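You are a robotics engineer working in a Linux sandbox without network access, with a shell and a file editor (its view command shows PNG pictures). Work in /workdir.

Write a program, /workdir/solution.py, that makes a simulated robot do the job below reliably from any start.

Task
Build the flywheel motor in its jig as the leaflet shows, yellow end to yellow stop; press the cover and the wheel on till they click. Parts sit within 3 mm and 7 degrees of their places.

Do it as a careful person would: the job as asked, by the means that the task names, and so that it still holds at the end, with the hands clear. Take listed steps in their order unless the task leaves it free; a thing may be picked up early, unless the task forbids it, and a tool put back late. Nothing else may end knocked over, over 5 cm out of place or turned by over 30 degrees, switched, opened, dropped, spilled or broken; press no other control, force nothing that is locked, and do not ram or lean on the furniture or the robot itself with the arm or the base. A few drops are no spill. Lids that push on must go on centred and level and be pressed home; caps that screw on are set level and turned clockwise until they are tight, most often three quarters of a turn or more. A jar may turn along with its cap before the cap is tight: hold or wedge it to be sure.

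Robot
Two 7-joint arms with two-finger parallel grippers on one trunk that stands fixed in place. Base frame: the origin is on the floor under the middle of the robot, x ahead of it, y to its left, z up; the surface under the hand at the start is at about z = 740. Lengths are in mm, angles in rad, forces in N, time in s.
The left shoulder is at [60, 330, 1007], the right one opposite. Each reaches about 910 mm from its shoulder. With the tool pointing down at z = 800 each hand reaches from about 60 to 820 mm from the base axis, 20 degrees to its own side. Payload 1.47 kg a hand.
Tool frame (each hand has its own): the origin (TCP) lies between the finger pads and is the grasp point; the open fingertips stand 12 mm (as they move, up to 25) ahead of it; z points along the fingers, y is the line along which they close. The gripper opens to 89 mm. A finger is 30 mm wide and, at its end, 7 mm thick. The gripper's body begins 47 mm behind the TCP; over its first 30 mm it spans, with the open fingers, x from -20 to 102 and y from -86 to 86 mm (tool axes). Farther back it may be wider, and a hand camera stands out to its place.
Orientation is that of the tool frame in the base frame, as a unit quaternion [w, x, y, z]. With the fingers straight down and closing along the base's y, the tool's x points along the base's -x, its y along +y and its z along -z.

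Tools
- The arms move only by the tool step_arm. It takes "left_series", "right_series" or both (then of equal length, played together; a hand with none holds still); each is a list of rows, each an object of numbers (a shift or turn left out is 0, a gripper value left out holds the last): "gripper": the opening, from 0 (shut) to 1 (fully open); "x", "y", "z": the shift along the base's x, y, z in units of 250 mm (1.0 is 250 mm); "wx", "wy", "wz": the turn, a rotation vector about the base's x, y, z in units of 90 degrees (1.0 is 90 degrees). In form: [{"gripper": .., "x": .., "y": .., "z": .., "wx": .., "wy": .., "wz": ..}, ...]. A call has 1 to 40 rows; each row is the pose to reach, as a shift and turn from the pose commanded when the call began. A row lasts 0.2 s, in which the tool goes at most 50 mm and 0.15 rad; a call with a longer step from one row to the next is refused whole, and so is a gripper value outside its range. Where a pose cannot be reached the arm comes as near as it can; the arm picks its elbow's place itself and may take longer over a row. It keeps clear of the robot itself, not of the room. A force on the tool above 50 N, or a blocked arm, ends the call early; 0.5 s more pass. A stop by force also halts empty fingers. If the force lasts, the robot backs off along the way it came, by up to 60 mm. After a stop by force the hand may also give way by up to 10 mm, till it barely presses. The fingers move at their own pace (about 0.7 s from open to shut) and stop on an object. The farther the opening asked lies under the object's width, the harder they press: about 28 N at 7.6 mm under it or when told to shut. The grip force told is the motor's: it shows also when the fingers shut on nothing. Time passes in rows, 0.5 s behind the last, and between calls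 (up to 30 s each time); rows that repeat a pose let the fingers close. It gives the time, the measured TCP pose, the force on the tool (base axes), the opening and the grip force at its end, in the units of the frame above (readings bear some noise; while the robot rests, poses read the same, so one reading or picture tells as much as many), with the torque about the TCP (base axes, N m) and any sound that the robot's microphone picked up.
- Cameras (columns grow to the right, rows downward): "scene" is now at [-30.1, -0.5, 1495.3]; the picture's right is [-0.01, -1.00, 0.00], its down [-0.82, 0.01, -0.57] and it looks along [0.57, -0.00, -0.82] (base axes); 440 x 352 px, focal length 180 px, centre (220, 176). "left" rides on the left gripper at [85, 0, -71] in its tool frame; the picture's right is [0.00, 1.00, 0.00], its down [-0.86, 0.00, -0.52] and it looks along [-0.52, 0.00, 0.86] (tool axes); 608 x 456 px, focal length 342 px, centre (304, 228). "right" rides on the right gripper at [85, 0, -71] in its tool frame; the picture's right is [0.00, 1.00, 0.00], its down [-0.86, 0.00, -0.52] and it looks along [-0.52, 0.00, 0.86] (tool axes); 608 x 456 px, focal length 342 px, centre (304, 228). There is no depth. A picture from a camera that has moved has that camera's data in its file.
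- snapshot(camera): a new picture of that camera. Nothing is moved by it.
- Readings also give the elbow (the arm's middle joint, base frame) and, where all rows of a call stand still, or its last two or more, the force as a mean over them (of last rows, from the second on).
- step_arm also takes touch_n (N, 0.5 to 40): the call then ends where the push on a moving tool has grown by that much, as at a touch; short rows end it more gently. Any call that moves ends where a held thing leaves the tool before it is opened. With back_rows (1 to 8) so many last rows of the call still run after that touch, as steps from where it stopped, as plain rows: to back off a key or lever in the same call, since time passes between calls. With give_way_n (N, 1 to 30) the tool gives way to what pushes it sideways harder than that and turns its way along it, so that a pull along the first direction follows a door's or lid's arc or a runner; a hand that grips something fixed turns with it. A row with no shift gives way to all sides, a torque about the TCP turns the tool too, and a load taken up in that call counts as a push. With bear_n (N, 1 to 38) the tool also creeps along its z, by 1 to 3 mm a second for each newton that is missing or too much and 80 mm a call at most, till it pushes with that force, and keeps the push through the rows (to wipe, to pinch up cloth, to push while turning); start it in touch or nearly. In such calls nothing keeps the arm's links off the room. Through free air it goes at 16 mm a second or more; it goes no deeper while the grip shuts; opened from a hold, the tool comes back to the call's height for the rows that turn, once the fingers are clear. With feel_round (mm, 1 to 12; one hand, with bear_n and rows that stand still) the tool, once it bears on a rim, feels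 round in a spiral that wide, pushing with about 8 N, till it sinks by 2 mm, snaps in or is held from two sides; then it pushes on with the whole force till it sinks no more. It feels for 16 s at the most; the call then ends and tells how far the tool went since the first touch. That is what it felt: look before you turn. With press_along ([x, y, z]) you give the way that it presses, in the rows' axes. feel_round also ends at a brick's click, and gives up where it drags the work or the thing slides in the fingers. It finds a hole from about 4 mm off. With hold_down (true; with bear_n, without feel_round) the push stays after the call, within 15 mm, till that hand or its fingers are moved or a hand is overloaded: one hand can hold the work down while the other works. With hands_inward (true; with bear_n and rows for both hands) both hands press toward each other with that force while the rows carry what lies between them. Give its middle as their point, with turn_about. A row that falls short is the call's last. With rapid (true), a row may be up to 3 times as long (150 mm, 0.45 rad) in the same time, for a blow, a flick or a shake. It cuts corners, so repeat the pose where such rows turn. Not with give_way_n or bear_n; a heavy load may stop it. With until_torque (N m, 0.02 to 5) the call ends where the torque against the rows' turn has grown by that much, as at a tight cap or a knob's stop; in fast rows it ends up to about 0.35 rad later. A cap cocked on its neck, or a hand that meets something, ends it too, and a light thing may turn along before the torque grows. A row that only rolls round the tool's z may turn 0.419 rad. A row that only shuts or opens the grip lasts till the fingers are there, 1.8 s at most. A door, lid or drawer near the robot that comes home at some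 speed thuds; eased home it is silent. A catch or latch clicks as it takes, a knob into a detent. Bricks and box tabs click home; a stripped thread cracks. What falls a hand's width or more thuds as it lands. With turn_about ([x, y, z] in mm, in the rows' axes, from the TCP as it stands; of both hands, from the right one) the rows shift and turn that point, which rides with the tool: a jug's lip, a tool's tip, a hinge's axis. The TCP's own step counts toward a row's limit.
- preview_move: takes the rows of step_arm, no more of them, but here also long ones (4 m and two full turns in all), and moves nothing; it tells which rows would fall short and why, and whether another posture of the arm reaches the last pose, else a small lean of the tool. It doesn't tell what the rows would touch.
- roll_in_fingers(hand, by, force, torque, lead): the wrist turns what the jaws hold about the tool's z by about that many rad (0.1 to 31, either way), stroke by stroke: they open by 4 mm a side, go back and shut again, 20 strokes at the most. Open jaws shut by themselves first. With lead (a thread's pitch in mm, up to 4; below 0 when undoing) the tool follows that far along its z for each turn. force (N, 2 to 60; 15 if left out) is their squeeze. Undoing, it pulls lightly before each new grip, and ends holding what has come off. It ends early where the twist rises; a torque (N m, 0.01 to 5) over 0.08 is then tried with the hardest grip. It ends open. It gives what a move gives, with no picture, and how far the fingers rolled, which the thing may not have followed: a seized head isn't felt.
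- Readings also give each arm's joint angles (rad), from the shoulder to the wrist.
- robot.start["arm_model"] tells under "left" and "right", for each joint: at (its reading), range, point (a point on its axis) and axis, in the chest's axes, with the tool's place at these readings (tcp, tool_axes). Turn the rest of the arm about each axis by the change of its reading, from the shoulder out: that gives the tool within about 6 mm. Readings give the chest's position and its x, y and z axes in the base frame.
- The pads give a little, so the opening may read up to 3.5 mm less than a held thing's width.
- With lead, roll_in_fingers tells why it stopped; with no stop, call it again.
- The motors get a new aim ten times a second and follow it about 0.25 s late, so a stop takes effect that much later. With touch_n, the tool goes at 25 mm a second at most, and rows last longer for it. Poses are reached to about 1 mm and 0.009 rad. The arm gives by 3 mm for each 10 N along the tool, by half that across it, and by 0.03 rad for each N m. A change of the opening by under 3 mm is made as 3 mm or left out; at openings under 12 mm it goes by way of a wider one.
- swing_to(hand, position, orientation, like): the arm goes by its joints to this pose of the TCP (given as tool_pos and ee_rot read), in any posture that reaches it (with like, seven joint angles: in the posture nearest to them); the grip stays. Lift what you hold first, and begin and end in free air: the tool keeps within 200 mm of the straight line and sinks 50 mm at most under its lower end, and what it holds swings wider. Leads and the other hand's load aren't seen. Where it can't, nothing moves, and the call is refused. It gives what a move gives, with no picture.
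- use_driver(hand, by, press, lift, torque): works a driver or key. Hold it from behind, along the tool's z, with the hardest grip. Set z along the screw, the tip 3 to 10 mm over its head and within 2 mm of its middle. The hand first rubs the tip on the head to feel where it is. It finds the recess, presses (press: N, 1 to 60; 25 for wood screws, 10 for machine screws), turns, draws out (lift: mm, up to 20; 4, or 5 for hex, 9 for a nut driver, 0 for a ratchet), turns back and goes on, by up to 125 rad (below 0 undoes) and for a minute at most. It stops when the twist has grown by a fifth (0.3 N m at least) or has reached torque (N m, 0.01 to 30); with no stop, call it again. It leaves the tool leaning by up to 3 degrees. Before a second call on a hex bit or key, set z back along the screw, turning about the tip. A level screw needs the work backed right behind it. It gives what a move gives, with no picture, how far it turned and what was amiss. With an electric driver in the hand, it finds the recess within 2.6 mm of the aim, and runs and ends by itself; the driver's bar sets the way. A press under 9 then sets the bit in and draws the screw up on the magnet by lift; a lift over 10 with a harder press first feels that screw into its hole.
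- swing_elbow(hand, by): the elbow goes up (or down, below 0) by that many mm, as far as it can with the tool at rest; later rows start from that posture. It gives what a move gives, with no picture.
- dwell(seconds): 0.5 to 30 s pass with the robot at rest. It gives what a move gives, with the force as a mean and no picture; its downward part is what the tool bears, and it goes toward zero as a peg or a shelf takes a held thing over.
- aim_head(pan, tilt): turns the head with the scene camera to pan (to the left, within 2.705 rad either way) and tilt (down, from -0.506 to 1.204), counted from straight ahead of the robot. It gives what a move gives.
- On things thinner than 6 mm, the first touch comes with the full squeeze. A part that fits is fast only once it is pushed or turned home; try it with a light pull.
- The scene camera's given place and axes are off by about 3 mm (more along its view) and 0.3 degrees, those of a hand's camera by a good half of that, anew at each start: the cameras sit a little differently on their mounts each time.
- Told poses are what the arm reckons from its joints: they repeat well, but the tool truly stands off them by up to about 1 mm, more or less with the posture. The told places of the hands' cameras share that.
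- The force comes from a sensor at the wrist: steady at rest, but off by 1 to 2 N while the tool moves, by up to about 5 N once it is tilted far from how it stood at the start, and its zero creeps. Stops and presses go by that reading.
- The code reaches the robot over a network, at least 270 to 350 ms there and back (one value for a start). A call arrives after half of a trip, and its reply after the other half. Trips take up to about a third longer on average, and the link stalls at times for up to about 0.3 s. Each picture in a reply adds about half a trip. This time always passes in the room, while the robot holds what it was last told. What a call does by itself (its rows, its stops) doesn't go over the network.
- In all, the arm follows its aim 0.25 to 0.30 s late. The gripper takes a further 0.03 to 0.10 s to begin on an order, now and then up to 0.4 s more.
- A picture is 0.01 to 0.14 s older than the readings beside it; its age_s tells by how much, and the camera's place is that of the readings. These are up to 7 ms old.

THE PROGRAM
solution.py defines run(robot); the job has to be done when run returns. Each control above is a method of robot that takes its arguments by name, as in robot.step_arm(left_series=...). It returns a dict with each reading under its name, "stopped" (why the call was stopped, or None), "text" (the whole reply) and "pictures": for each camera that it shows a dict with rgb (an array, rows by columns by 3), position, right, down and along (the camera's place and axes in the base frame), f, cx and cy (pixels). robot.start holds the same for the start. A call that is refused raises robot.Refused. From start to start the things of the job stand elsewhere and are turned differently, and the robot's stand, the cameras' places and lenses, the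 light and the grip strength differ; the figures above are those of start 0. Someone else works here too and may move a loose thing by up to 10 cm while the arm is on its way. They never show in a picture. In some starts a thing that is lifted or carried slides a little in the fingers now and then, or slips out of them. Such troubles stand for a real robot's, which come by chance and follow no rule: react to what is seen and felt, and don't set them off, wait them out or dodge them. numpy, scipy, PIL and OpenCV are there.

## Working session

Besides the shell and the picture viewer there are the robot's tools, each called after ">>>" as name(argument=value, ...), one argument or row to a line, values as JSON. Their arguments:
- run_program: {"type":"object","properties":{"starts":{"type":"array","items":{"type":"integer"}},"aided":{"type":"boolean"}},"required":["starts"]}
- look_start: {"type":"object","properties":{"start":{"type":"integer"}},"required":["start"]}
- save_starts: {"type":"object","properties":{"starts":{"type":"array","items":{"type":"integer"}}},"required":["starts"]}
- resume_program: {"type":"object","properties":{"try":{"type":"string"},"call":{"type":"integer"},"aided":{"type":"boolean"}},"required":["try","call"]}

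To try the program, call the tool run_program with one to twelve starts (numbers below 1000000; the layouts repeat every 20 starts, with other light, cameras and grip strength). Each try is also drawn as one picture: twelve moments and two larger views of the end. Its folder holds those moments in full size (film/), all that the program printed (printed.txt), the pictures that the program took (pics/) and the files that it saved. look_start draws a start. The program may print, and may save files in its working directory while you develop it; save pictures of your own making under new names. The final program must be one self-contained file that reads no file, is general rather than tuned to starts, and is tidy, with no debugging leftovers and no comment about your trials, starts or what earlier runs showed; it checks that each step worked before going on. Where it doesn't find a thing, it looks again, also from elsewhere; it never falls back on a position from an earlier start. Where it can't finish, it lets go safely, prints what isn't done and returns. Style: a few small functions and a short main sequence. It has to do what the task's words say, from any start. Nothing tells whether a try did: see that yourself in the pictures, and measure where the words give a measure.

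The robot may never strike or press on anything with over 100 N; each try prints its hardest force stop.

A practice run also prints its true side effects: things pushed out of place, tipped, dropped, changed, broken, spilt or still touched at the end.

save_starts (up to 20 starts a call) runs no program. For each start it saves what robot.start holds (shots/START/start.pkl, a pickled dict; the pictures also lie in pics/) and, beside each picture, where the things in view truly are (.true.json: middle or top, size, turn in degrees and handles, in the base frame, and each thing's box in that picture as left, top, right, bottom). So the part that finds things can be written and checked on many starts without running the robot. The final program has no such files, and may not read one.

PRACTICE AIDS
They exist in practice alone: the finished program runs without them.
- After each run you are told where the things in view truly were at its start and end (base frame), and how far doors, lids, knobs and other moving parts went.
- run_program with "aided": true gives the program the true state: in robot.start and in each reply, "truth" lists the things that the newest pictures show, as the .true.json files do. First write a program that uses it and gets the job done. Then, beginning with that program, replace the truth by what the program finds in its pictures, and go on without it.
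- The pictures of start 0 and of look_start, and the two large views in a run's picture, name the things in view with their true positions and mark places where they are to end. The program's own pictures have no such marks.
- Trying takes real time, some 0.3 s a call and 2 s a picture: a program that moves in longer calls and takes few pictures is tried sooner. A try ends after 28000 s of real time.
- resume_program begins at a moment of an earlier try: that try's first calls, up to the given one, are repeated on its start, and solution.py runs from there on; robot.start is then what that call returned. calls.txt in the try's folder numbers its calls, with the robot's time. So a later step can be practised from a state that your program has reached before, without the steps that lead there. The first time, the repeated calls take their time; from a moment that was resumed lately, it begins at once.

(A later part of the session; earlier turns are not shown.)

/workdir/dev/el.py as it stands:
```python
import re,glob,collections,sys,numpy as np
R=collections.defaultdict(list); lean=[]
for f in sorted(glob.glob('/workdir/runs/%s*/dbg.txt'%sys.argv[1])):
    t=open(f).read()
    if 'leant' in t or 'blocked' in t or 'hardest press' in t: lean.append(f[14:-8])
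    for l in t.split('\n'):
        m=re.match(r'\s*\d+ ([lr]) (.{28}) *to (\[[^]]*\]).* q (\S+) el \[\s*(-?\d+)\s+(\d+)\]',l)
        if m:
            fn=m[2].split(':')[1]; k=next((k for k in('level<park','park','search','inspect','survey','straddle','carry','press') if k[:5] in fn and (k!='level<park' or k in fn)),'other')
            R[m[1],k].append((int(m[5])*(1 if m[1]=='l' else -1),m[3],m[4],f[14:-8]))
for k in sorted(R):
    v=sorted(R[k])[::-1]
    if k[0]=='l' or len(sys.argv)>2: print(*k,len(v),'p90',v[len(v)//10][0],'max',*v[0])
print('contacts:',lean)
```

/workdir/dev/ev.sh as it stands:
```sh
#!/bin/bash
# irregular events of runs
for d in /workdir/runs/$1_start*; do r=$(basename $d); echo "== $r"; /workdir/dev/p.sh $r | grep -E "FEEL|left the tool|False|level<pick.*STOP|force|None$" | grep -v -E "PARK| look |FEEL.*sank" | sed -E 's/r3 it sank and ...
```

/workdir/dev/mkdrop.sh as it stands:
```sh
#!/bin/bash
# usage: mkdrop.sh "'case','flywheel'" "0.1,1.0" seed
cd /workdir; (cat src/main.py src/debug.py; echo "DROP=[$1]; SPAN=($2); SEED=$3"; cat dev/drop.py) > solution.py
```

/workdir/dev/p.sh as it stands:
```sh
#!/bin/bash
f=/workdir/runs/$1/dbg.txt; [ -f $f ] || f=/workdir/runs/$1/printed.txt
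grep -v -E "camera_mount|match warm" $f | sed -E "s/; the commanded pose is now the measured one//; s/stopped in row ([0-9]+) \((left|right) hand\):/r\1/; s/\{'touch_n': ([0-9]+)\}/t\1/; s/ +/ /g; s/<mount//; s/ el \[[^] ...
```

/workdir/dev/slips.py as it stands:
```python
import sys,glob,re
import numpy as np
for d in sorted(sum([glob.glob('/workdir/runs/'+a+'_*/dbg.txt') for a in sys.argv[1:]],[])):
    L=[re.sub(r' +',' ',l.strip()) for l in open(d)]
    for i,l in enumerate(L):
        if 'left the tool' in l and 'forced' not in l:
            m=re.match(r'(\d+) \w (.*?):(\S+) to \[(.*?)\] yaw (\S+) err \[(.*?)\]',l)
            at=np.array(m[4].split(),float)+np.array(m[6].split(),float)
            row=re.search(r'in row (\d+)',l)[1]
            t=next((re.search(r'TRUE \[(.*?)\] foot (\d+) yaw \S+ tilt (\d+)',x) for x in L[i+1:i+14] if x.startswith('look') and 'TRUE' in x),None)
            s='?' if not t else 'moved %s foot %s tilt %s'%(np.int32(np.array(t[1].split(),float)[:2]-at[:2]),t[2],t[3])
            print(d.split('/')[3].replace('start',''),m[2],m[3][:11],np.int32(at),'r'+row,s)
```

>>> run_program(
  starts=[608,610,606,619,600,601,603,605,612,614,617,618],
  aided=true,
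)

```text
start 608: the program ran to its end; ended at 529 s after 240 calls; force stops 0; side effects: none; picture: runs/049_start608/film.png
truly, at the start (base frame, mm): motor case middle [567.0, 331.0, 755.0], turned 102.0 degrees; flywheel middle [572.0, -117.0, 751.0], turned -69.0 degrees; double gear middle [596.0, -172.0, 750.0], turned -29.0 degrees; double gear middle [510.0, -144.0, 750.0], turned 11.0 degrees; drive gear middle [615.0, -230.0, 757.0], turned 51.0 degrees; collar middle [529.0, -195.0, 750.0], turned -69.0 degrees; motor cover middle [464.0, 40.0, 756.0], turned 164.0 degrees; road wheel middle [551.0, -250.0, 751.0], turned -69.0 degrees; gear tray middle [563.0, -185.0, 748.0], turned -69.0 degrees
truly, at the end (base frame, mm): motor case middle [601.0, 60.0, 765.0], turned -90.0 degrees; flywheel middle [601.0, 94.0, 761.0], turned -68.0 degrees; double gear middle [599.0, 49.0, 772.0], turned -28.0 degrees; double gear middle [604.0, 71.0, 767.0], turned 11.0 degrees; drive gear middle [600.0, 26.0, 784.0], turned 51.0 degrees; collar middle [601.0, 94.0, 775.0], turned -68.0 degrees; motor cover middle [601.0, 60.0, 769.0], turned -90.0 degrees; road wheel middle [600.0, 26.0, 794.0], turned -69.0 degrees

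start 610: the program ran to its end; ended at 539 s after 252 calls; force stops 0; side effects: none; picture: runs/049_start610/film.png
truly, at the start (base frame, mm): motor case middle [563.0, 328.0, 755.0], turned 109.0 degrees; flywheel middle [607.0, -217.0, 751.0], turned -105.0 degrees; double gear middle [593.0, -275.0, 750.0], turned -65.0 degrees; double gear middle [541.0, -201.0, 750.0], turned -25.0 degrees; drive gear middle [574.0, -332.0, 757.0], turned 15.0 degrees; collar middle [525.0, -254.0, 750.0], turned -105.0 degrees; motor cover middle [429.0, 1.0, 756.0], turned 64.0 degrees; road wheel middle [510.0, -311.0, 751.0], turned -105.0 degrees; gear tray middle [559.0, -266.0, 748.0], turned -105.0 degrees
truly, at the end (base frame, mm): motor case middle [550.0, 10.0, 765.0], turned -90.0 degrees; flywheel middle [550.0, 44.0, 761.0], turned -108.0 degrees; double gear middle [553.0, 21.0, 767.0], turned -66.0 degrees; double gear middle [549.0, -1.0, 772.0], turned -25.0 degrees; drive gear middle [550.0, -24.0, 784.0], turned 15.0 degrees; motor cover middle [550.0, 10.0, 769.0], turned -90.0 degrees; road wheel middle [550.0, -24.0, 794.0], turned -105.0 degrees

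start 606: the program ran to its end; ended at 530 s after 248 calls; force stops 0; side effects: none; picture: runs/049_start606/film.png
truly, at the start (base frame, mm): motor case middle [556.0, 304.0, 755.0], turned 171.0 degrees; flywheel middle [549.0, -180.0, 751.0], turned -87.0 degrees; double gear middle [554.0, -240.0, 750.0], turned -47.0 degrees; double gear middle [481.0, -185.0, 750.0], turned -7.0 degrees; drive gear middle [555.0, -300.0, 757.0], turned 33.0 degrees; collar middle [483.0, -240.0, 750.0], turned -87.0 degrees; motor cover middle [407.0, 92.0, 756.0], turned 116.0 degrees; road wheel middle [488.0, -299.0, 751.0], turned -87.0 degrees; gear tray middle [519.0, -241.0, 748.0], turned -87.0 degrees
truly, at the end (base frame, mm): motor case middle [551.0, 60.0, 765.0], turned -90.0 degrees; motor cover middle [551.0, 60.0, 769.0], turned -90.0 degrees; road wheel middle [551.0, 26.0, 794.0], turned -87.0 degrees

start 619: the program ran to its end; ended at 606 s after 284 calls; force stops 0; side effects: none; picture: runs/049_start619/film.png
truly, at the start (base frame, mm): motor case middle [533.0, 174.0, 755.0], turned 13.0 degrees; flywheel middle [578.0, -222.0, 751.0], turned -106.0 degrees; double gear middle [564.0, -280.0, 750.0], turned -66.0 degrees; double gear middle [512.0, -206.0, 750.0], turned -26.0 degrees; drive gear middle [545.0, -337.0, 757.0], turned 14.0 degrees; collar middle [496.0, -258.0, 750.0], turned -106.0 degrees; motor cover middle [422.0, 53.0, 756.0], turned 70.0 degrees; road wheel middle [481.0, -315.0, 751.0], turned -106.0 degrees; gear tray middle [530.0, -271.0, 748.0], turned -106.0 degrees
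truly, at the end (base frame, mm): motor case middle [550.0, -40.0, 765.0], turned -90.0 degrees; flywheel middle [551.0, -6.0, 761.0], turned -106.0 degrees; double gear middle [553.0, -29.0, 767.0], turned -66.0 degrees; double gear middle [549.0, -52.0, 772.0], turned -26.0 degrees; drive gear middle [551.0, -75.0, 784.0], turned 14.0 degrees; motor cover middle [550.0, -40.0, 769.0], turned -90.0 degrees; road wheel middle [551.0, -75.0, 794.0], turned -106.0 degrees

start 600: the program ran to its end; ended at 494 s after 238 calls; force stops 0; side effects: none; picture: runs/049_start600/film.png
truly, at the start (base frame, mm): motor case middle [421.0, -2.0, 755.0], turned -55.0 degrees; flywheel middle [491.0, -183.0, 751.0], turned -59.0 degrees; double gear middle [525.0, -233.0, 750.0], turned -19.0 degrees; double gear middle [435.0, -220.0, 750.0], turned 21.0 degrees; drive gear middle [553.0, -286.0, 757.0], turned 61.0 degrees; collar middle [462.0, -268.0, 750.0], turned -59.0 degrees; motor cover middle [534.0, 201.0, 756.0], turned 123.0 degrees; road wheel middle [494.0, -317.0, 751.0], turned -59.0 degrees; gear tray middle [495.0, -251.0, 748.0], turned -59.0 degrees
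truly, at the end (base frame, mm): motor case middle [551.0, 10.0, 765.0], turned -90.0 degrees; drive gear middle [550.0, -24.0, 784.0], turned 60.0 degrees; motor cover middle [551.0, 10.0, 769.0], turned -90.0 degrees; road wheel middle [550.0, -24.0, 794.0], turned -59.0 degrees; gear tray middle [495.0, -251.0, 748.0], turned -58.0 degrees

start 601: the program ran to its end; ended at 518 s after 243 calls; force stops 0; side effects: none; picture: runs/049_start601/film.png
truly, at the start (base frame, mm): motor case middle [573.0, 144.0, 755.0], turned 103.0 degrees; flywheel middle [584.0, -246.0, 751.0], turned -94.0 degrees; double gear middle [581.0, -306.0, 750.0], turned -54.0 degrees; double gear middle [516.0, -243.0, 750.0], turned -14.0 degrees; drive gear middle [573.0, -366.0, 757.0], turned 26.0 degrees; collar middle [511.0, -298.0, 750.0], turned -94.0 degrees; motor cover middle [540.0, 279.0, 756.0], turned 8.0 degrees; road wheel middle [507.0, -356.0, 751.0], turned -94.0 degrees; gear tray middle [546.0, -303.0, 748.0], turned -94.0 degrees; leaflet middle [824.0, -5.0, 873.0], turned -96.0 degrees
truly, at the end (base frame, mm): motor case middle [550.0, -40.0, 765.0], turned -90.0 degrees; flywheel middle [550.0, -6.0, 761.0], turned -95.0 degrees; double gear middle [553.0, -29.0, 767.0], turned -55.0 degrees; double gear middle [549.0, -51.0, 772.0], turned -15.0 degrees; drive gear middle [551.0, -74.0, 784.0], turned 26.0 degrees; motor cover middle [550.0, -40.0, 769.0], turned -90.0 degrees; road wheel middle [551.0, -74.0, 794.0], turned -95.0 degrees

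start 603: the program ran to its end; ended at 681 s after 316 calls; force stops 0; side effects: none; picture: runs/049_start603/film.png
truly, at the start (base frame, mm): motor case middle [540.0, 305.0, 755.0], turned 156.0 degrees; flywheel middle [606.0, -159.0, 751.0], turned -109.0 degrees; double gear middle [589.0, -217.0, 750.0], turned -69.0 degrees; double gear middle [541.0, -139.0, 750.0], turned -29.0 degrees; drive gear middle [567.0, -273.0, 757.0], turned 11.0 degrees; collar middle [523.0, -191.0, 750.0], turned -109.0 degrees; motor cover middle [513.0, 154.0, 756.0], turned 64.0 degrees; road wheel middle [505.0, -247.0, 751.0], turned -109.0 degrees; gear tray middle [556.0, -206.0, 748.0], turned -109.0 degrees
truly, at the end (base frame, mm): motor case middle [600.0, 10.0, 765.0], turned -90.0 degrees; double gear middle [599.0, -2.0, 772.0], turned -68.0 degrees; double gear middle [603.0, 21.0, 767.0], turned -28.0 degrees; drive gear middle [601.0, -24.0, 784.0], turned 11.0 degrees; motor cover middle [600.0, 10.0, 769.0], turned -90.0 degrees; road wheel middle [601.0, -24.0, 794.0], turned -109.0 degrees

start 605: the program ran to its end; ended at 530 s after 244 calls; force stops 0; side effects: none; picture: runs/049_start605/film.png
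truly, at the start (base frame, mm): motor case middle [584.0, 415.0, 755.0], turned -34.0 degrees; flywheel middle [598.0, -64.0, 751.0], turned -95.0 degrees; double gear middle [594.0, -124.0, 750.0], turned -55.0 degrees; double gear middle [530.0, -59.0, 750.0], turned -15.0 degrees; drive gear middle [586.0, -183.0, 757.0], turned 25.0 degrees; collar middle [524.0, -114.0, 750.0], turned -95.0 degrees; motor cover middle [429.0, 248.0, 756.0], turned 143.0 degrees; road wheel middle [519.0, -173.0, 751.0], turned -95.0 degrees; gear tray middle [559.0, -120.0, 748.0], turned -95.0 degrees
truly, at the end (base frame, mm): motor case middle [551.0, 110.0, 765.0], turned -90.0 degrees; motor cover middle [551.0, 110.0, 769.0], turned -90.0 degrees; road wheel middle [551.0, 75.0, 794.0], turned -96.0 degrees

start 612: the program ran to its end; ended at 545 s after 241 calls; force stops 0; side effects: none; picture: runs/049_start612/film.png
truly, at the start (base frame, mm): motor case middle [707.0, 221.0, 755.0], turned 67.0 degrees; flywheel middle [651.0, -160.0, 751.0], turned -79.0 degrees; double gear middle [664.0, -219.0, 750.0], turned -39.0 degrees; double gear middle [584.0, -175.0, 750.0], turned 1.0 degrees; drive gear middle [673.0, -278.0, 757.0], turned 41.0 degrees; collar middle [594.0, -230.0, 750.0], turned -79.0 degrees; motor cover middle [486.0, 181.0, 756.0], turned 173.0 degrees; road wheel middle [606.0, -287.0, 751.0], turned -79.0 degrees; gear tray middle [630.0, -226.0, 748.0], turned -79.0 degrees
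truly, at the end (base frame, mm): motor case middle [601.0, 10.0, 765.0], turned -90.0 degrees; double gear middle [599.0, -2.0, 772.0], turned -38.0 degrees; double gear middle [603.0, 21.0, 767.0], turned 1.0 degrees; drive gear middle [601.0, -24.0, 784.0], turned 40.0 degrees; motor cover middle [601.0, 10.0, 769.0], turned -90.0 degrees; road wheel middle [601.0, -24.0, 794.0], turned -79.0 degrees

start 614: the program ran to its end; ended at 680 s after 314 calls; force stops 0; side effects: none; picture: runs/049_start614/film.png
truly, at the start (base frame, mm): motor case middle [673.0, 247.0, 755.0], turned 9.0 degrees; flywheel middle [675.0, -178.0, 751.0], turned -98.0 degrees; double gear middle [668.0, -237.0, 750.0], turned -58.0 degrees; double gear middle [607.0, -170.0, 750.0], turned -18.0 degrees; drive gear middle [657.0, -296.0, 757.0], turned 22.0 degrees; collar middle [598.0, -225.0, 750.0], turned -98.0 degrees; motor cover middle [479.0, 223.0, 756.0], turned -129.0 degrees; road wheel middle [591.0, -283.0, 751.0], turned -98.0 degrees; gear tray middle [634.0, -232.0, 748.0], turned -98.0 degrees
truly, at the end (base frame, mm): motor case middle [601.0, 10.0, 765.0], turned -90.0 degrees; double gear middle [604.0, 21.0, 767.0], turned -59.0 degrees; double gear middle [599.0, -2.0, 772.0], turned -20.0 degrees; drive gear middle [601.0, -24.0, 784.0], turned 23.0 degrees; motor cover middle [601.0, 10.0, 769.0], turned -90.0 degrees; road wheel middle [601.0, -24.0, 794.0], turned -103.0 degrees

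start 617: the program ran to its end; ended at 506 s after 241 calls; force stops 0; side effects: none; picture: runs/049_start617/film.png
truly, at the start (base frame, mm): motor case middle [665.0, 140.0, 755.0], turned -81.0 degrees; flywheel middle [596.0, -268.0, 751.0], turned -78.0 degrees; double gear middle [611.0, -326.0, 750.0], turned -38.0 degrees; double gear middle [530.0, -284.0, 750.0], turned 2.0 degrees; drive gear middle [621.0, -385.0, 757.0], turned 42.0 degrees; collar middle [541.0, -338.0, 750.0], turned -78.0 degrees; motor cover middle [437.0, 65.0, 756.0], turned 119.0 degrees; road wheel middle [555.0, -395.0, 751.0], turned -78.0 degrees; gear tray middle [577.0, -333.0, 748.0], turned -78.0 degrees
truly, at the end (base frame, mm): motor case middle [550.0, -40.0, 765.0], turned -90.0 degrees; double gear middle [549.0, -52.0, 772.0], turned -38.0 degrees; double gear middle [554.0, -29.0, 767.0], turned 11.0 degrees; drive gear middle [551.0, -74.0, 784.0], turned 42.0 degrees; motor cover middle [550.0, -40.0, 769.0], turned -90.0 degrees; road wheel middle [551.0, -74.0, 794.0], turned -78.0 degrees

start 618: the program ran to its end; ended at 581 s after 278 calls; force stops 0; side effects: none; picture: runs/049_start618/film.png
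truly, at the start (base frame, mm): motor case middle [466.0, 101.0, 755.0], turned -44.0 degrees; flywheel middle [641.0, -203.0, 751.0], turned -90.0 degrees; double gear middle [644.0, -263.0, 750.0], turned -50.0 degrees; double gear middle [573.0, -206.0, 750.0], turned -10.0 degrees; drive gear middle [641.0, -323.0, 757.0], turned 30.0 degrees; collar middle [573.0, -261.0, 750.0], turned -90.0 degrees; motor cover middle [582.0, 254.0, 756.0], turned -54.0 degrees; road wheel middle [574.0, -320.0, 751.0], turned -90.0 degrees; gear tray middle [609.0, -264.0, 748.0], turned -90.0 degrees
truly, at the end (base frame, mm): motor case middle [600.0, 10.0, 765.0], turned -90.0 degrees; double gear middle [599.0, -2.0, 772.0], turned -59.0 degrees; double gear middle [604.0, 21.0, 767.0], turned -11.0 degrees; drive gear middle [600.0, -25.0, 784.0], turned 34.0 degrees; motor cover middle [600.0, 10.0, 769.0], turned -90.0 degrees; road wheel middle [600.0, -25.0, 794.0], turned -90.0 degrees
```

```bash
cd /workdir; python3 dev/el.py 049 r | tail -14; python3 dev/slips.py 049; dev/ev.sh 049 | head -80; cat runs/049_start606/printed.txt | head
```

```text
l press 69 p90 226 max 243 [550.2 110.9 850.9] 0.7,0.4,-0.3,1.9,0.1,0.9,1.9 049_start605
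l search 71 p90 320 max 342 [ 500.  330. 1040.] 0.3,-0.1,-0.3,2.0,-0.0,1.3,-1.5 049_start605
l straddle 60 p90 289 max 319 [429.2 248.  809.5] 0.4,-0.0,-0.1,2.6,0.0,0.6,-0.4 049_start605
l survey 36 p90 237 max 257 [550.2  98.  850. ] 0.5,0.4,-0.1,1.9,0.0,0.9,-1.2 049_start605
r carry 350 p90 196 max 447 [ 554.2 -396.5  793.1] 2.2,-0.5,-2.3,2.1,-0.5,0.8,-1.3 049_start617
r inspect 247 p90 256 max 467 [ 553.8 -395.2  814. ] 2.1,-0.6,-2.1,2.1,-0.6,0.9,-2.1 049_start617
r level<park 113 p90 393 max 488 [ 401.4 -231.4 1038. ] 1.3,-0.7,-0.8,2.2,-0.5,1.4,-2.4 049_start606
r other 274 p90 195 max 452 [ 554.2 -396.5  769.1] 2.3,-0.6,-2.4,2.1,-0.6,0.7,-1.3 049_start617
r park 113 p90 398 max 442 [ 560 -300 1130] 2.1,-0.6,-1.5,1.4,-0.6,1.7,-1.9 049_start610
r press 60 p90 342 max 362 [549.8 -74.  867.8] 2.8,-0.6,-2.1,1.8,-0.6,1.1,-0.7 049_start617
r search 162 p90 348 max 394 [ 496.3 -236.3 1000. ] 1.5,-0.3,-1.2,2.0,-0.3,1.2,-1.1 049_start601
r straddle 156 p90 215 max 452 [ 554.2 -396.5  769.1] 2.3,-0.6,-2.4,2.1,-0.6,0.7,-1.3 049_start617
r survey 102 p90 159 max 179 [550. -28. 850.] 1.1,0.6,-0.6,1.7,0.4,1.0,-1.3 049_start617
contacts: []
049_603 collar level<carry [519  44 831] r5 moved [0 0] foot 740 tilt 0
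049_603 cover carry<inser [544 144 806] r11 moved [14 18] foot 740 tilt 0
049_614 case carry<inser [618 212 804] r5 moved [35 21] foot 740 tilt 0
049_614 case carry<inser [601 200 805] r7 moved [21 22] foot 740 tilt 0
049_618 drive gear carry<inser [600 -42 830] r10 moved [ -3 -50] foot 738 tilt 22
== 049_start600
 toppled case False
 toppled flywheel False
 toppled first gear False
 toppled second gear False
 toppled drive gear False
 toppled collar False
 toppled cover False
 toppled wheel False
== 049_start601
 toppled case False
 toppled flywheel False
 toppled first gear False
 toppled second gear False
 toppled drive gear False
 toppled collar False
 toppled cover False
 toppled wheel False
== 049_start603
 toppled case False
 toppled flywheel False
 toppled first gear False
 toppled second gear False
 toppled drive gear False
 toppled collar False
 347 r collar:level<carry<insert to [518.8 44.4 831.2] yaw -90.2 err [0.2 0.1 0.2] op 0.0/22 STOP r5 the held thing left the tool 
 insert collar False
 lay_down collar False
 toppled collar False
 toppled cover False
 481 l cover:carry<insert to [599.8 129.3 805.9] yaw 140.1 err [-55. 15.6 0.1] op 0.0/21 STOP r11 the held thing left the tool 
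 insert cover False
 lay_down cover False
 toppled cover False
 toppled wheel False
== 049_start605
 toppled case False
 toppled flywheel False
 toppled first gear False
 toppled second gear False
 toppled drive gear False
 toppled collar False
 toppled cover False
 toppled wheel False
== 049_start606
 toppled case False
 toppled flywheel False
 toppled first gear False
 toppled second gear False
 toppled drive gear False
 toppled collar False
 toppled cover False
 toppled wheel False
== 049_start608
 toppled case False
 88 FEEL at [599.7 61.6 774.1] [6.8, -6.9, 3.4] 54.0 [: [-0.7, 1.4, 0.2]']
 toppled flywheel False
 toppled first gear False
 toppled second gear False
 toppled drive gear False
 toppled collar False
 toppled cover False
 toppled wheel False
== 049_start610
 toppled case False
 toppled flywheel False
 toppled first gear False
 toppled second gear False
 toppled drive gear False
 measure collar None
 toppled collar False
 toppled cover False
 toppled wheel False
== 049_start612
 toppled case False
 toppled flywheel False
 toppled first gear False
 toppled second gear False
 toppled drive gear False
 toppled collar False
```

View /workdir/runs/049_start606/film.png

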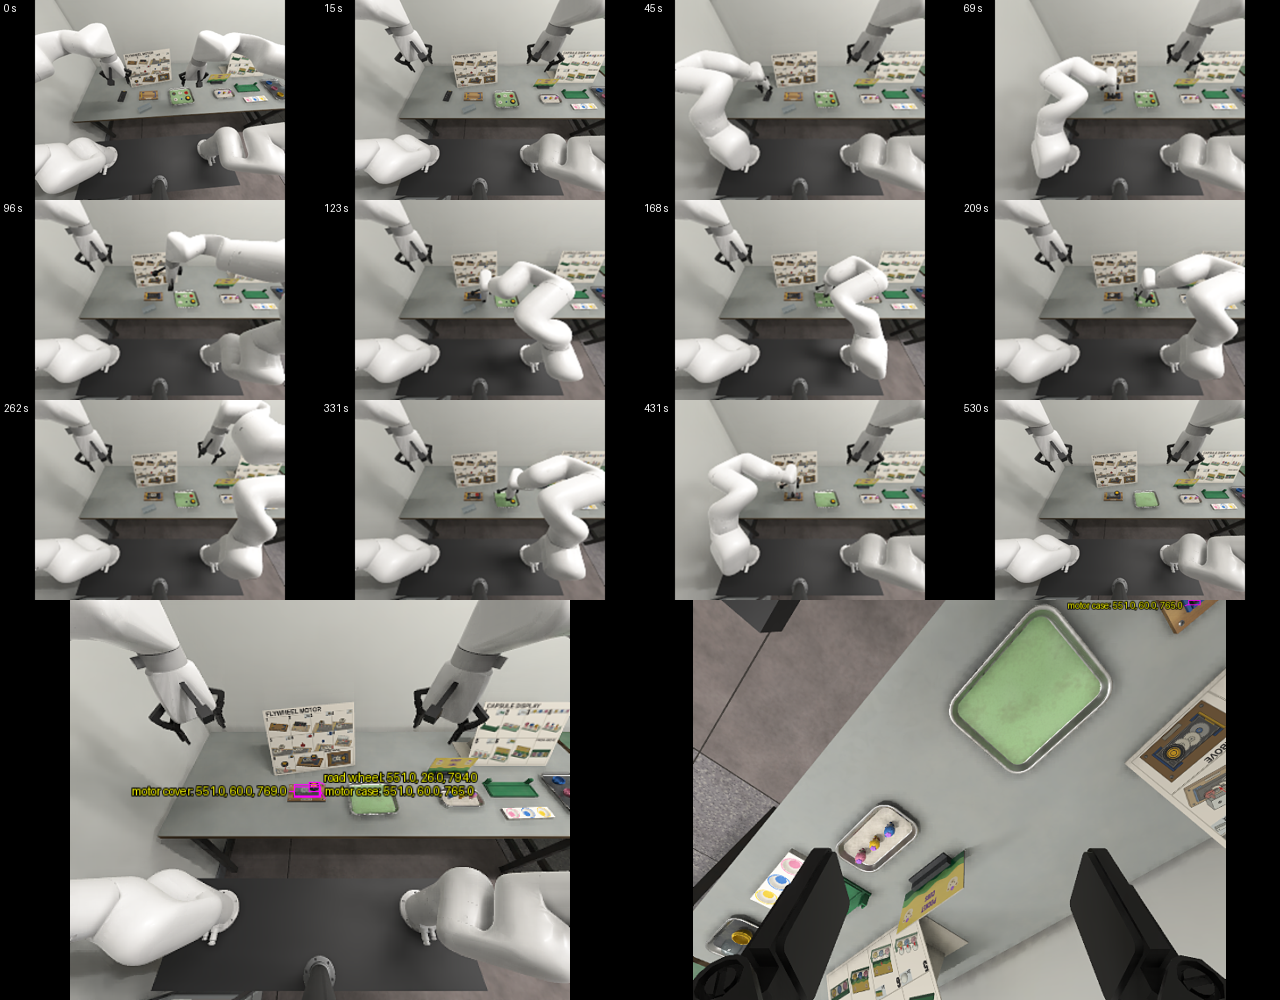

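```bash
cd /workdir; dev/ev.sh 049 | grep -v toppled; dev/p.sh 049_start619 | grep -E "measure|search |pick |insert |press |lay_down" | grep -v " to \[" | cut -c1-130; cat dev/drop.py; cat dev/dr.py
```

```text
== 049_start600
== 049_start601
== 049_start603
 347 r collar:level<carry<insert to [518.8 44.4 831.2] yaw -90.2 err [0.2 0.1 0.2] op 0.0/22 STOP r5 the held thing left the tool 
 insert collar False
 lay_down collar False
 481 l cover:carry<insert to [599.8 129.3 805.9] yaw 140.1 err [-55. 15.6 0.1] op 0.0/21 STOP r11 the held thing left the tool 
 insert cover False
 lay_down cover False
== 049_start605
== 049_start606
== 049_start608
 88 FEEL at [599.7 61.6 774.1] [6.8, -6.9, 3.4] 54.0 [: [-0.7, 1.4, 0.2]']
== 049_start610
 measure collar None
== 049_start612
== 049_start614
 58 l case:carry<insert to [498.5 138.9 803.8] yaw 156.9 err [119.5 73.2 0.2] op 0.0/18 STOP r5 the held thing left the tool 
 insert case False
 lay_down case False
 139 l case:carry<insert to [498.5 139.5 804.3] yaw 146.6 err [102.5 61. 0.7] op 0.0/22 STOP r7 the held thing left the tool 
 insert case False
 lay_down case False
== 049_start617
== 049_start618
 266 r drive gear:carry<insert<moun to [600.2 -24.9 830.6] yaw -89.8 err [ -0.1 -18. -0.4] op 0.0/23 STOP r10 the held thing left the tool 
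 insert drive gear False
 lay_down drive gear False
 475 FEEL at [600.5 10.4 792. ] [-5.7, -1.4, 5.0] 47.2 [: [0.1, 0.7, -0.2]']
== 049_start619
 pick second gear None
 measure second gear None
 502 FEEL at [549.5 -38.4 792.1] [1.7, 2.6, 3.8] 47.2 [: [-0.4, 0.8, 0.1]']
 search case [532.7 174.19 740. 10. ]
 measure case [532.39 174.43 740. 12.62]
 pick case [ 0.4 0. -23.8 0. ]
 insert case True
 search flywheel [ 578.37 -221.53 744. -90. ]
 measure flywheel [ 578.03 -222.41 744.42 -90. ]
 look 11 flywheel:pick TRUE [ 578 -222 751] foot 744 yaw -106 tilt 0
 pick flywheel [ -0.07 -0.06 -31.88 0. ]
 insert flywheel True
 search first gear [ 563.63 -280.77 744. -90. ]
 measure first gear [ 563.74 -280.68 743.98 -90. ]
 look 17 first gear:pick TRUE [ 564 -280 750] foot 744 yaw -66 tilt 0
 pick first gear [ -0.12 0.03 -30.62 0. ]
 insert first gear True
 search second gear [ 511.73 -206.46 744. -90. ]
 measure second gear [ 512.07 -205.74 743.99 -90. ]
 pick second gear None
 measure second gear None
 search second gear [ 576.4 -277.7 740. -90. ]
 measure second gear [ 575.58 -274.51 743.89 -90. ]
 look 29 second gear:pick TRUE [ 575 -274 751] foot 744 yaw -27 tilt 1
 pick second gear [ -0.17 0.08 -31.11 0. ]
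 lay_down second gear True
 search second gear [ 511.37 -205.53 744. -90. ]
 measure second gear [ 511.98 -205.54 744.27 -90. ]
 look 34 second gear:pick TRUE [ 512 -206 751] foot 744 yaw -26 tilt 1
 pick second gear [ 0.54 0.2 -30.43 0. ]
 insert second gear True
 search drive gear [ 544.53 -336.53 744. -90. ]
 measure drive gear [ 544.55 -337.58 744.21 -90. ]
 look 40 drive gear:pick TRUE [ 545 -337 757] foot 744 yaw 14 tilt 0
 pick drive gear [ 0.12 0.09 -36.49 0. ]
 insert drive gear True
 search collar [ 496.87 -258.53 744. -90. ]
 measure collar [ 496.27 -258.46 744.83 -90. ]
 look 46 collar:pick TRUE [ 497 -258 750] foot 744 yaw -107 tilt 1
 pick collar [ -0.98 0.05 -29.37 0. ]
 insert collar True
 search cover [421.27 52.9 740. 70. ]
 measure cover [421.1 53.27 740. 69.96]
 pick cover [ 0.66 0. -35. 0. ]
 insert cover True
 press cover True
 search wheel [ 480.62 -314.73 744. -90. ]
 measure wheel [ 481.06 -315.39 743.74 -90. ]
 look 59 wheel:pick TRUE [ 481 -315 751] foot 744 yaw -106 tilt 0
 pick wheel [ -0.26 0.51 -25.26 0. ]
 insert wheel True
 press wheel True

# ======== practice only: lets each part go on its way, to exercise the recovery
_D = dict(left=None, gone=0.0)
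class _Dropper:
    def __init__(self, robot): self._r = robot
    def __getattr__(self, k): return getattr(self._r, k)
    def step_arm(self, **k):
        key = next(x for x in k if x.endswith('series')); rows = k[key]
        if _D['left'] is None or not _D.get('armed'): return self._r.step_arm(**k)
        xy = np.array([[0, 0]] + [[r.get('x', 0), r.get('y', 0)] for r in rows]) * 250
        cum = np.cumsum(np.linalg.norm(np.diff(xy, axis=0), axis=1))
        if cum[-1] < _D['left']:
            _D['left'] -= cum[-1]; return self._r.step_arm(**k)
        i = int(np.argmax(cum >= _D['left'])); _D['left'] = None
        k[key] = rows[:i] + [dict(r, gripper=min(1, (_D['width'] + 8) / 89)) for r in (rows + rows[-1:] * 2)[i:i + 2]]
        self._r.step_arm(**k)
        r = self._r.step_arm(**{key: [{'gripper': 0.0}]})
        r['stopped'] = 'the held thing left the tool (forced)'
        return r
_insert1, _mount1 = insert, mount
def insert(hand, part, held, seat):
    if part.name in DROP and part.name not in _D:
        _D[part.name] = 1; _D['width'] = part.width
        total = np.linalg.norm(np.diff([hand.place[:2]] + [p[:2] for p, _ in approach(part, hand.place, seat)], axis=0), axis=1).sum()
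        _D['left'] = _rng.uniform(*SPAN) * total if SPAN[1] <= 1 else max(total - _rng.uniform(*SPAN), 1)
    _D['armed'] = True
    try: return _insert1(hand, part, held, seat)
    finally: _D['armed'] = False
def mount(hand, part, jig, home):
    try:
        _mount1(hand, part, jig, home); _p('RESULT', part.name, 'ok')
    except Trouble as t:
        _p('RESULT', part.name, 'FAILED', t)
        if part.name in ('case', 'flywheel'): raise
    if part.name == DROP[-1]: raise Trouble('end of practice')
_run1 = run
def run(robot):
    global _rng
    _rng = np.random.default_rng(int(abs(robot.start['left_tool_pos'][0]) * 10) + SEED)
    _run1(_Dropper(robot))
import sys,glob,re
for d in sorted(glob.glob('/workdir/runs/'+sys.argv[1]+'_*')):
    out=[];cur=None
    for l in open(d+'/dbg.txt'):
        l=re.sub(r' +',' ',l.strip())
        if 'left the tool' in l and cur is None: cur=['%s %s'%(d.split('_start')[1], 'forced' if 'forced' in l else 'REAL')]; last=None
        elif cur is not None:
            m=re.match(r'look (\d+) \S+.*?:inspect\S* TRUE (.*)',l)
            if m and m[2]!=last: cur.append('#%s %s'%(m[1],re.sub(r' yaw \S+','',m[2]).replace('[ ','[').replace(' foot ','f').replace(' tilt ','t'))); last=m[2]
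            if l.startswith('measure'): cur.append('I'+('-' if 'None' in l else '%.0f'%float(l.split('[')[1].split()[2])))
            if l.startswith('pick'): cur.append('P'+('-' if 'None' in l else '+'))
            if l.startswith('lay_down') and len(cur)>1: cur.append('L'+l.split()[-1][0])
            if 'level<straddle' in l and 'touch_n' in l: cur.append('.')
            if l.startswith('search'): cur.append('S')
            if l.startswith('toppled') and l.endswith('True'): cur.append('TOP')
            if l.startswith('insert') and len(cur)>1: cur.append('ins'+l.split()[-1][0])
            if l.startswith('press'): cur.append('press'+l.split()[-1][0])
            if 'force' in l and 'STOP' in l and 'forced' not in l: cur.append('FORCESTOP')
        if l.startswith('RESULT'):
            if cur or 'FAILED' in l: print(l[7:40],'|',' '.join(cur or [d]))
            cur=None
```

```bash
cd /workdir; dev/mkdrop.sh "'cover'" "5,115" 3; tail -3 solution.py
```

```text
    global _rng
    _rng = np.random.default_rng(int(abs(robot.start['left_tool_pos'][0]) * 10) + SEED)
    _run1(_Dropper(robot))
```

>>> run_program(
  starts=[620,622,624,627,629,631,633,635,636,638],
  aided=true,
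)

```text
start 620: the program ran to its end; ended at 501 s after 244 calls; force stops 0; side effects: none; picture: runs/050_start620/film.png
truly, at the start (base frame, mm): motor case middle [421.0, -2.0, 755.0], turned -55.0 degrees; flywheel middle [491.0, -183.0, 751.0], turned -59.0 degrees; double gear middle [525.0, -233.0, 750.0], turned -19.0 degrees; double gear middle [435.0, -220.0, 750.0], turned 21.0 degrees; drive gear middle [553.0, -286.0, 757.0], turned 61.0 degrees; collar middle [462.0, -268.0, 750.0], turned -59.0 degrees; motor cover middle [534.0, 201.0, 756.0], turned 123.0 degrees; road wheel middle [494.0, -317.0, 751.0], turned -59.0 degrees; gear tray middle [495.0, -251.0, 748.0], turned -59.0 degrees
truly, at the end (base frame, mm): motor case middle [550.0, 9.0, 765.0], turned -90.0 degrees; drive gear middle [550.0, -25.0, 784.0], turned 61.0 degrees; motor cover middle [550.0, 9.0, 769.0], turned -90.0 degrees; road wheel middle [494.0, -317.0, 751.0], turned -59.0 degrees; gear tray middle [495.0, -251.0, 748.0], turned -59.0 degrees
Stopped: end of practice. Not mounted: cover, wheel

start 622: the program ran to its end; ended at 588 s after 264 calls; force stops 0; side effects: none; picture: runs/050_start622/film.png
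truly, at the start (base frame, mm): motor case middle [579.0, 129.0, 755.0], turned 26.0 degrees; flywheel middle [440.0, -279.0, 751.0], turned -71.0 degrees; double gear middle [461.0, -335.0, 750.0], turned -31.0 degrees; double gear middle [376.0, -303.0, 750.0], turned 9.0 degrees; drive gear middle [477.0, -393.0, 757.0], turned 49.0 degrees; collar middle [393.0, -355.0, 750.0], turned -71.0 degrees; motor cover middle [400.0, 77.0, 756.0], turned -21.0 degrees; road wheel middle [413.0, -411.0, 751.0], turned -71.0 degrees; gear tray middle [428.0, -346.0, 748.0], turned -71.0 degrees; leaflet middle [761.0, -206.0, 873.0], turned -104.0 degrees
truly, at the end (base frame, mm): motor case middle [500.0, -90.0, 765.0], turned -90.0 degrees; double gear middle [499.0, -102.0, 772.0], turned -30.0 degrees; double gear middle [503.0, -80.0, 767.0], turned 10.0 degrees; drive gear middle [500.0, -125.0, 784.0], turned 49.0 degrees; motor cover middle [500.0, -90.0, 769.0], turned -90.0 degrees; road wheel middle [413.0, -411.0, 751.0], turned -71.0 degrees; gear tray middle [428.0, -346.0, 748.0], turned -71.0 degrees
Stopped: end of practice. Not mounted: cover, wheel

start 624: the program ran to its end; ended at 638 s after 298 calls; force stops 0; side effects: none; picture: runs/050_start624/film.png
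truly, at the start (base frame, mm): motor case middle [594.0, 216.0, 755.0], turned -1.0 degrees; flywheel middle [672.0, -216.0, 751.0], turned -125.0 degrees; double gear middle [639.0, -266.0, 750.0], turned -85.0 degrees; double gear middle [615.0, -178.0, 750.0], turned -45.0 degrees; drive gear middle [602.0, -313.0, 757.0], turned -5.0 degrees; collar middle [583.0, -223.0, 750.0], turned -125.0 degrees; motor cover middle [475.0, 318.0, 756.0], turned -151.0 degrees; road wheel middle [549.0, -271.0, 751.0], turned -125.0 degrees; blue cub middle [569.0, -650.0, 762.0], turned -90.0 degrees; yellow cub middle [569.0, -700.0, 762.0], turned -76.0 degrees; cub tray middle [570.0, -700.0, 748.0], turned -90.0 degrees; header card middle [723.0, -690.0, 801.0], turned -90.0 degrees
truly, at the end (base frame, mm): motor case middle [600.0, 10.0, 765.0], turned -90.0 degrees; flywheel middle [600.0, 44.0, 761.0], turned -125.0 degrees; double gear middle [603.0, 21.0, 767.0], turned -85.0 degrees; double gear middle [598.0, -1.0, 772.0], turned -52.0 degrees; drive gear middle [600.0, -23.0, 784.0], turned -6.0 degrees; collar middle [600.0, 44.0, 775.0], turned -115.0 degrees; motor cover middle [599.0, 48.0, 779.0], turned -87.0 degrees; road wheel middle [549.0, -271.0, 751.0], turned -125.0 degrees
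Stopped: end of practice. Not mounted: cover, wheel

start 627: the program ran to its end; ended at 584 s after 249 calls; force stops 0; side effects: none; picture: runs/050_start627/film.png
truly, at the start (base frame, mm): motor case middle [572.0, 229.0, 755.0], turned 103.0 degrees; flywheel middle [555.0, -205.0, 751.0], turned -98.0 degrees; double gear middle [549.0, -264.0, 750.0], turned -58.0 degrees; double gear middle [487.0, -197.0, 750.0], turned -18.0 degrees; drive gear middle [538.0, -323.0, 757.0], turned 22.0 degrees; collar middle [479.0, -252.0, 750.0], turned -98.0 degrees; motor cover middle [359.0, 198.0, 756.0], turned 109.0 degrees; road wheel middle [472.0, -310.0, 751.0], turned -98.0 degrees; gear tray middle [514.0, -259.0, 748.0], turned -98.0 degrees
truly, at the end (base frame, mm): motor case middle [500.0, 10.0, 765.0], turned -90.0 degrees; drive gear middle [500.0, -25.0, 784.0], turned 22.0 degrees; motor cover middle [500.0, 10.0, 769.0], turned -90.0 degrees; road wheel middle [472.0, -310.0, 751.0], turned -98.0 degrees; gear tray middle [514.0, -259.0, 748.0], turned -98.0 degrees
Stopped: end of practice. Not mounted: cover, wheel

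start 629: the program ran to its end; ended at 675 s after 325 calls; force stops 0; side effects: none; picture: runs/050_start629/film.png
truly, at the start (base frame, mm): motor case middle [598.0, 153.0, 755.0], turned 41.0 degrees; flywheel middle [524.0, -254.0, 751.0], turned -106.0 degrees; double gear middle [510.0, -312.0, 750.0], turned -66.0 degrees; double gear middle [459.0, -237.0, 750.0], turned -26.0 degrees; drive gear middle [490.0, -369.0, 757.0], turned 14.0 degrees; collar middle [442.0, -289.0, 750.0], turned -106.0 degrees; motor cover middle [427.0, 34.0, 756.0], turned 77.0 degrees; road wheel middle [427.0, -346.0, 751.0], turned -106.0 degrees; gear tray middle [476.0, -302.0, 748.0], turned -106.0 degrees; leaflet middle [855.0, -15.0, 873.0], turned -94.0 degrees
truly, at the end (base frame, mm): motor case middle [550.0, -90.0, 765.0], turned -90.0 degrees; flywheel middle [551.0, -56.0, 761.0], turned -108.0 degrees; double gear middle [553.0, -79.0, 767.0], turned -66.0 degrees; double gear middle [549.0, -101.0, 772.0], turned -26.0 degrees; drive gear middle [550.0, -123.0, 784.0], turned 14.0 degrees; collar middle [550.0, -56.0, 775.0], turned -108.0 degrees; motor cover middle [549.0, -58.0, 780.0], turned -90.0 degrees; road wheel middle [427.0, -346.0, 751.0], turned -106.0 degrees; gear tray middle [476.0, -302.0, 748.0], turned -106.0 degrees
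Stopped: end of practice. Not mounted: cover, wheel

start 631: the program ran to its end; ended at 451 s after 224 calls; force stops 0; side effects: none; picture: runs/050_start631/film.png
truly, at the start (base frame, mm): motor case middle [452.0, 329.0, 755.0], turned 6.0 degrees; flywheel middle [555.0, -182.0, 751.0], turned -112.0 degrees; double gear middle [534.0, -238.0, 750.0], turned -72.0 degrees; double gear middle [492.0, -157.0, 750.0], turned -32.0 degrees; drive gear middle [509.0, -292.0, 757.0], turned 8.0 degrees; collar middle [470.0, -208.0, 750.0], turned -112.0 degrees; motor cover middle [430.0, 165.0, 756.0], turned 156.0 degrees; road wheel middle [448.0, -263.0, 751.0], turned -112.0 degrees; gear tray middle [502.0, -224.0, 748.0], turned -112.0 degrees; leaflet middle [808.0, 10.0, 873.0], turned -74.0 degrees
truly, at the end (base frame, mm): motor case middle [550.0, 10.0, 765.0], turned -90.0 degrees; flywheel middle [550.0, 43.0, 761.0], turned -112.0 degrees; double gear middle [553.0, 21.0, 767.0], turned -71.0 degrees; double gear middle [549.0, -3.0, 772.0], turned -33.0 degrees; drive gear middle [550.0, -25.0, 784.0], turned 8.0 degrees; collar middle [550.0, 43.0, 775.0], turned -113.0 degrees; motor cover middle [550.0, 81.0, 772.0], turned -90.0 degrees; road wheel middle [448.0, -263.0, 751.0], turned -113.0 degrees; gear tray middle [502.0, -224.0, 748.0], turned -113.0 degrees
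Stopped: end of practice. Not mounted: cover, wheel

start 633: the program ran to its end; ended at 461 s after 222 calls; force stops 0; side effects: none; picture: runs/050_start633/film.png
truly, at the start (base frame, mm): motor case middle [411.0, 84.0, 755.0], turned -129.0 degrees; flywheel middle [596.0, -161.0, 751.0], turned -106.0 degrees; double gear middle [582.0, -219.0, 750.0], turned -66.0 degrees; double gear middle [530.0, -144.0, 750.0], turned -26.0 degrees; drive gear middle [563.0, -276.0, 757.0], turned 14.0 degrees; collar middle [514.0, -197.0, 750.0], turned -106.0 degrees; motor cover middle [589.0, 315.0, 756.0], turned 57.0 degrees; road wheel middle [499.0, -254.0, 751.0], turned -106.0 degrees; gear tray middle [548.0, -210.0, 748.0], turned -106.0 degrees
truly, at the end (base frame, mm): motor case middle [550.0, 60.0, 765.0], turned -90.0 degrees; flywheel middle [550.0, 94.0, 761.0], turned -110.0 degrees; double gear middle [553.0, 71.0, 767.0], turned -66.0 degrees; double gear middle [549.0, 49.0, 772.0], turned -25.0 degrees; drive gear middle [550.0, 26.0, 784.0], turned 15.0 degrees; collar middle [550.0, 94.0, 775.0], turned -106.0 degrees; motor cover middle [550.0, 91.0, 781.0], turned -89.0 degrees; road wheel middle [499.0, -254.0, 751.0], turned -106.0 degrees
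Stopped: end of practice. Not mounted: cover, wheel

start 635: the program ran to its end; ended at 632 s after 290 calls; force stops 0; side effects: none; picture: runs/050_start635/film.png
truly, at the start (base frame, mm): motor case middle [527.0, 247.0, 755.0], turned -109.0 degrees; flywheel middle [541.0, -271.0, 751.0], turned -101.0 degrees; double gear middle [532.0, -330.0, 750.0], turned -61.0 degrees; double gear middle [474.0, -260.0, 750.0], turned -21.0 degrees; drive gear middle [518.0, -389.0, 757.0], turned 19.0 degrees; collar middle [463.0, -314.0, 750.0], turned -101.0 degrees; motor cover middle [499.0, 76.0, 756.0], turned 50.0 degrees; road wheel middle [453.0, -372.0, 751.0], turned -101.0 degrees; gear tray middle [498.0, -324.0, 748.0], turned -101.0 degrees; leaflet middle [804.0, -39.0, 873.0], turned -92.0 degrees
truly, at the end (base frame, mm): motor case middle [550.0, -90.0, 765.0], turned -90.0 degrees; flywheel middle [551.0, -57.0, 761.0], turned -101.0 degrees; double gear middle [549.0, -102.0, 772.0], turned -67.0 degrees; double gear middle [553.0, -80.0, 767.0], turned -22.0 degrees; drive gear middle [550.0, -125.0, 784.0], turned 19.0 degrees; collar middle [551.0, -57.0, 775.0], turned -109.0 degrees; motor cover middle [550.0, -90.0, 769.0], turned -90.0 degrees; road wheel middle [453.0, -372.0, 751.0], turned -101.0 degrees; gear tray middle [498.0, -324.0, 748.0], turned -101.0 degrees
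Stopped: end of practice. Not mounted: cover, wheel

start 636: the program ran to its end; ended at 524 s after 243 calls; force stops 0; side effects: none; picture: runs/050_start636/film.png
truly, at the start (base frame, mm): motor case middle [608.0, 138.0, 755.0], turned 104.0 degrees; flywheel middle [569.0, -271.0, 751.0], turned -97.0 degrees; double gear middle [563.0, -331.0, 750.0], turned -57.0 degrees; double gear middle [501.0, -264.0, 750.0], turned -17.0 degrees; drive gear middle [553.0, -390.0, 757.0], turned 23.0 degrees; collar middle [493.0, -318.0, 750.0], turned -97.0 degrees; motor cover middle [457.0, 219.0, 756.0], turned 75.0 degrees; road wheel middle [487.0, -377.0, 751.0], turned -97.0 degrees; gear tray middle [529.0, -326.0, 748.0], turned -97.0 degrees
truly, at the end (base frame, mm): motor case middle [550.0, -41.0, 765.0], turned -90.0 degrees; flywheel middle [550.0, -7.0, 761.0], turned -97.0 degrees; double gear middle [549.0, -52.0, 772.0], turned -58.0 degrees; double gear middle [553.0, -30.0, 767.0], turned -18.0 degrees; drive gear middle [550.0, -75.0, 784.0], turned 22.0 degrees; motor cover middle [550.0, -41.0, 769.0], turned -90.0 degrees; road wheel middle [487.0, -377.0, 751.0], turned -97.0 degrees; gear tray middle [529.0, -326.0, 748.0], turned -97.0 degrees
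Stopped: end of practice. Not mounted: cover, wheel

start 638: the program ran to its end; ended at 505 s after 238 calls; force stops 0; side effects: none; picture: runs/050_start638/film.png
truly, at the start (base frame, mm): motor case middle [466.0, 101.0, 755.0], turned -44.0 degrees; flywheel middle [641.0, -203.0, 751.0], turned -90.0 degrees; double gear middle [644.0, -263.0, 750.0], turned -50.0 degrees; double gear middle [573.0, -206.0, 750.0], turned -10.0 degrees; drive gear middle [641.0, -323.0, 757.0], turned 30.0 degrees; collar middle [573.0, -261.0, 750.0], turned -90.0 degrees; motor cover middle [582.0, 254.0, 756.0], turned -54.0 degrees; road wheel middle [574.0, -320.0, 751.0], turned -90.0 degrees; gear tray middle [609.0, -264.0, 748.0], turned -90.0 degrees
truly, at the end (base frame, mm): motor case middle [600.0, 10.0, 765.0], turned -90.0 degrees; double gear middle [603.0, 21.0, 767.0], turned -50.0 degrees; double gear middle [599.0, -2.0, 772.0], turned -10.0 degrees; drive gear middle [600.0, -25.0, 784.0], turned 30.0 degrees; motor cover middle [600.0, 10.0, 769.0], turned -90.0 degrees; road wheel middle [574.0, -320.0, 751.0], turned -90.0 degrees
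Stopped: end of practice. Not mounted: cover, wheel
```

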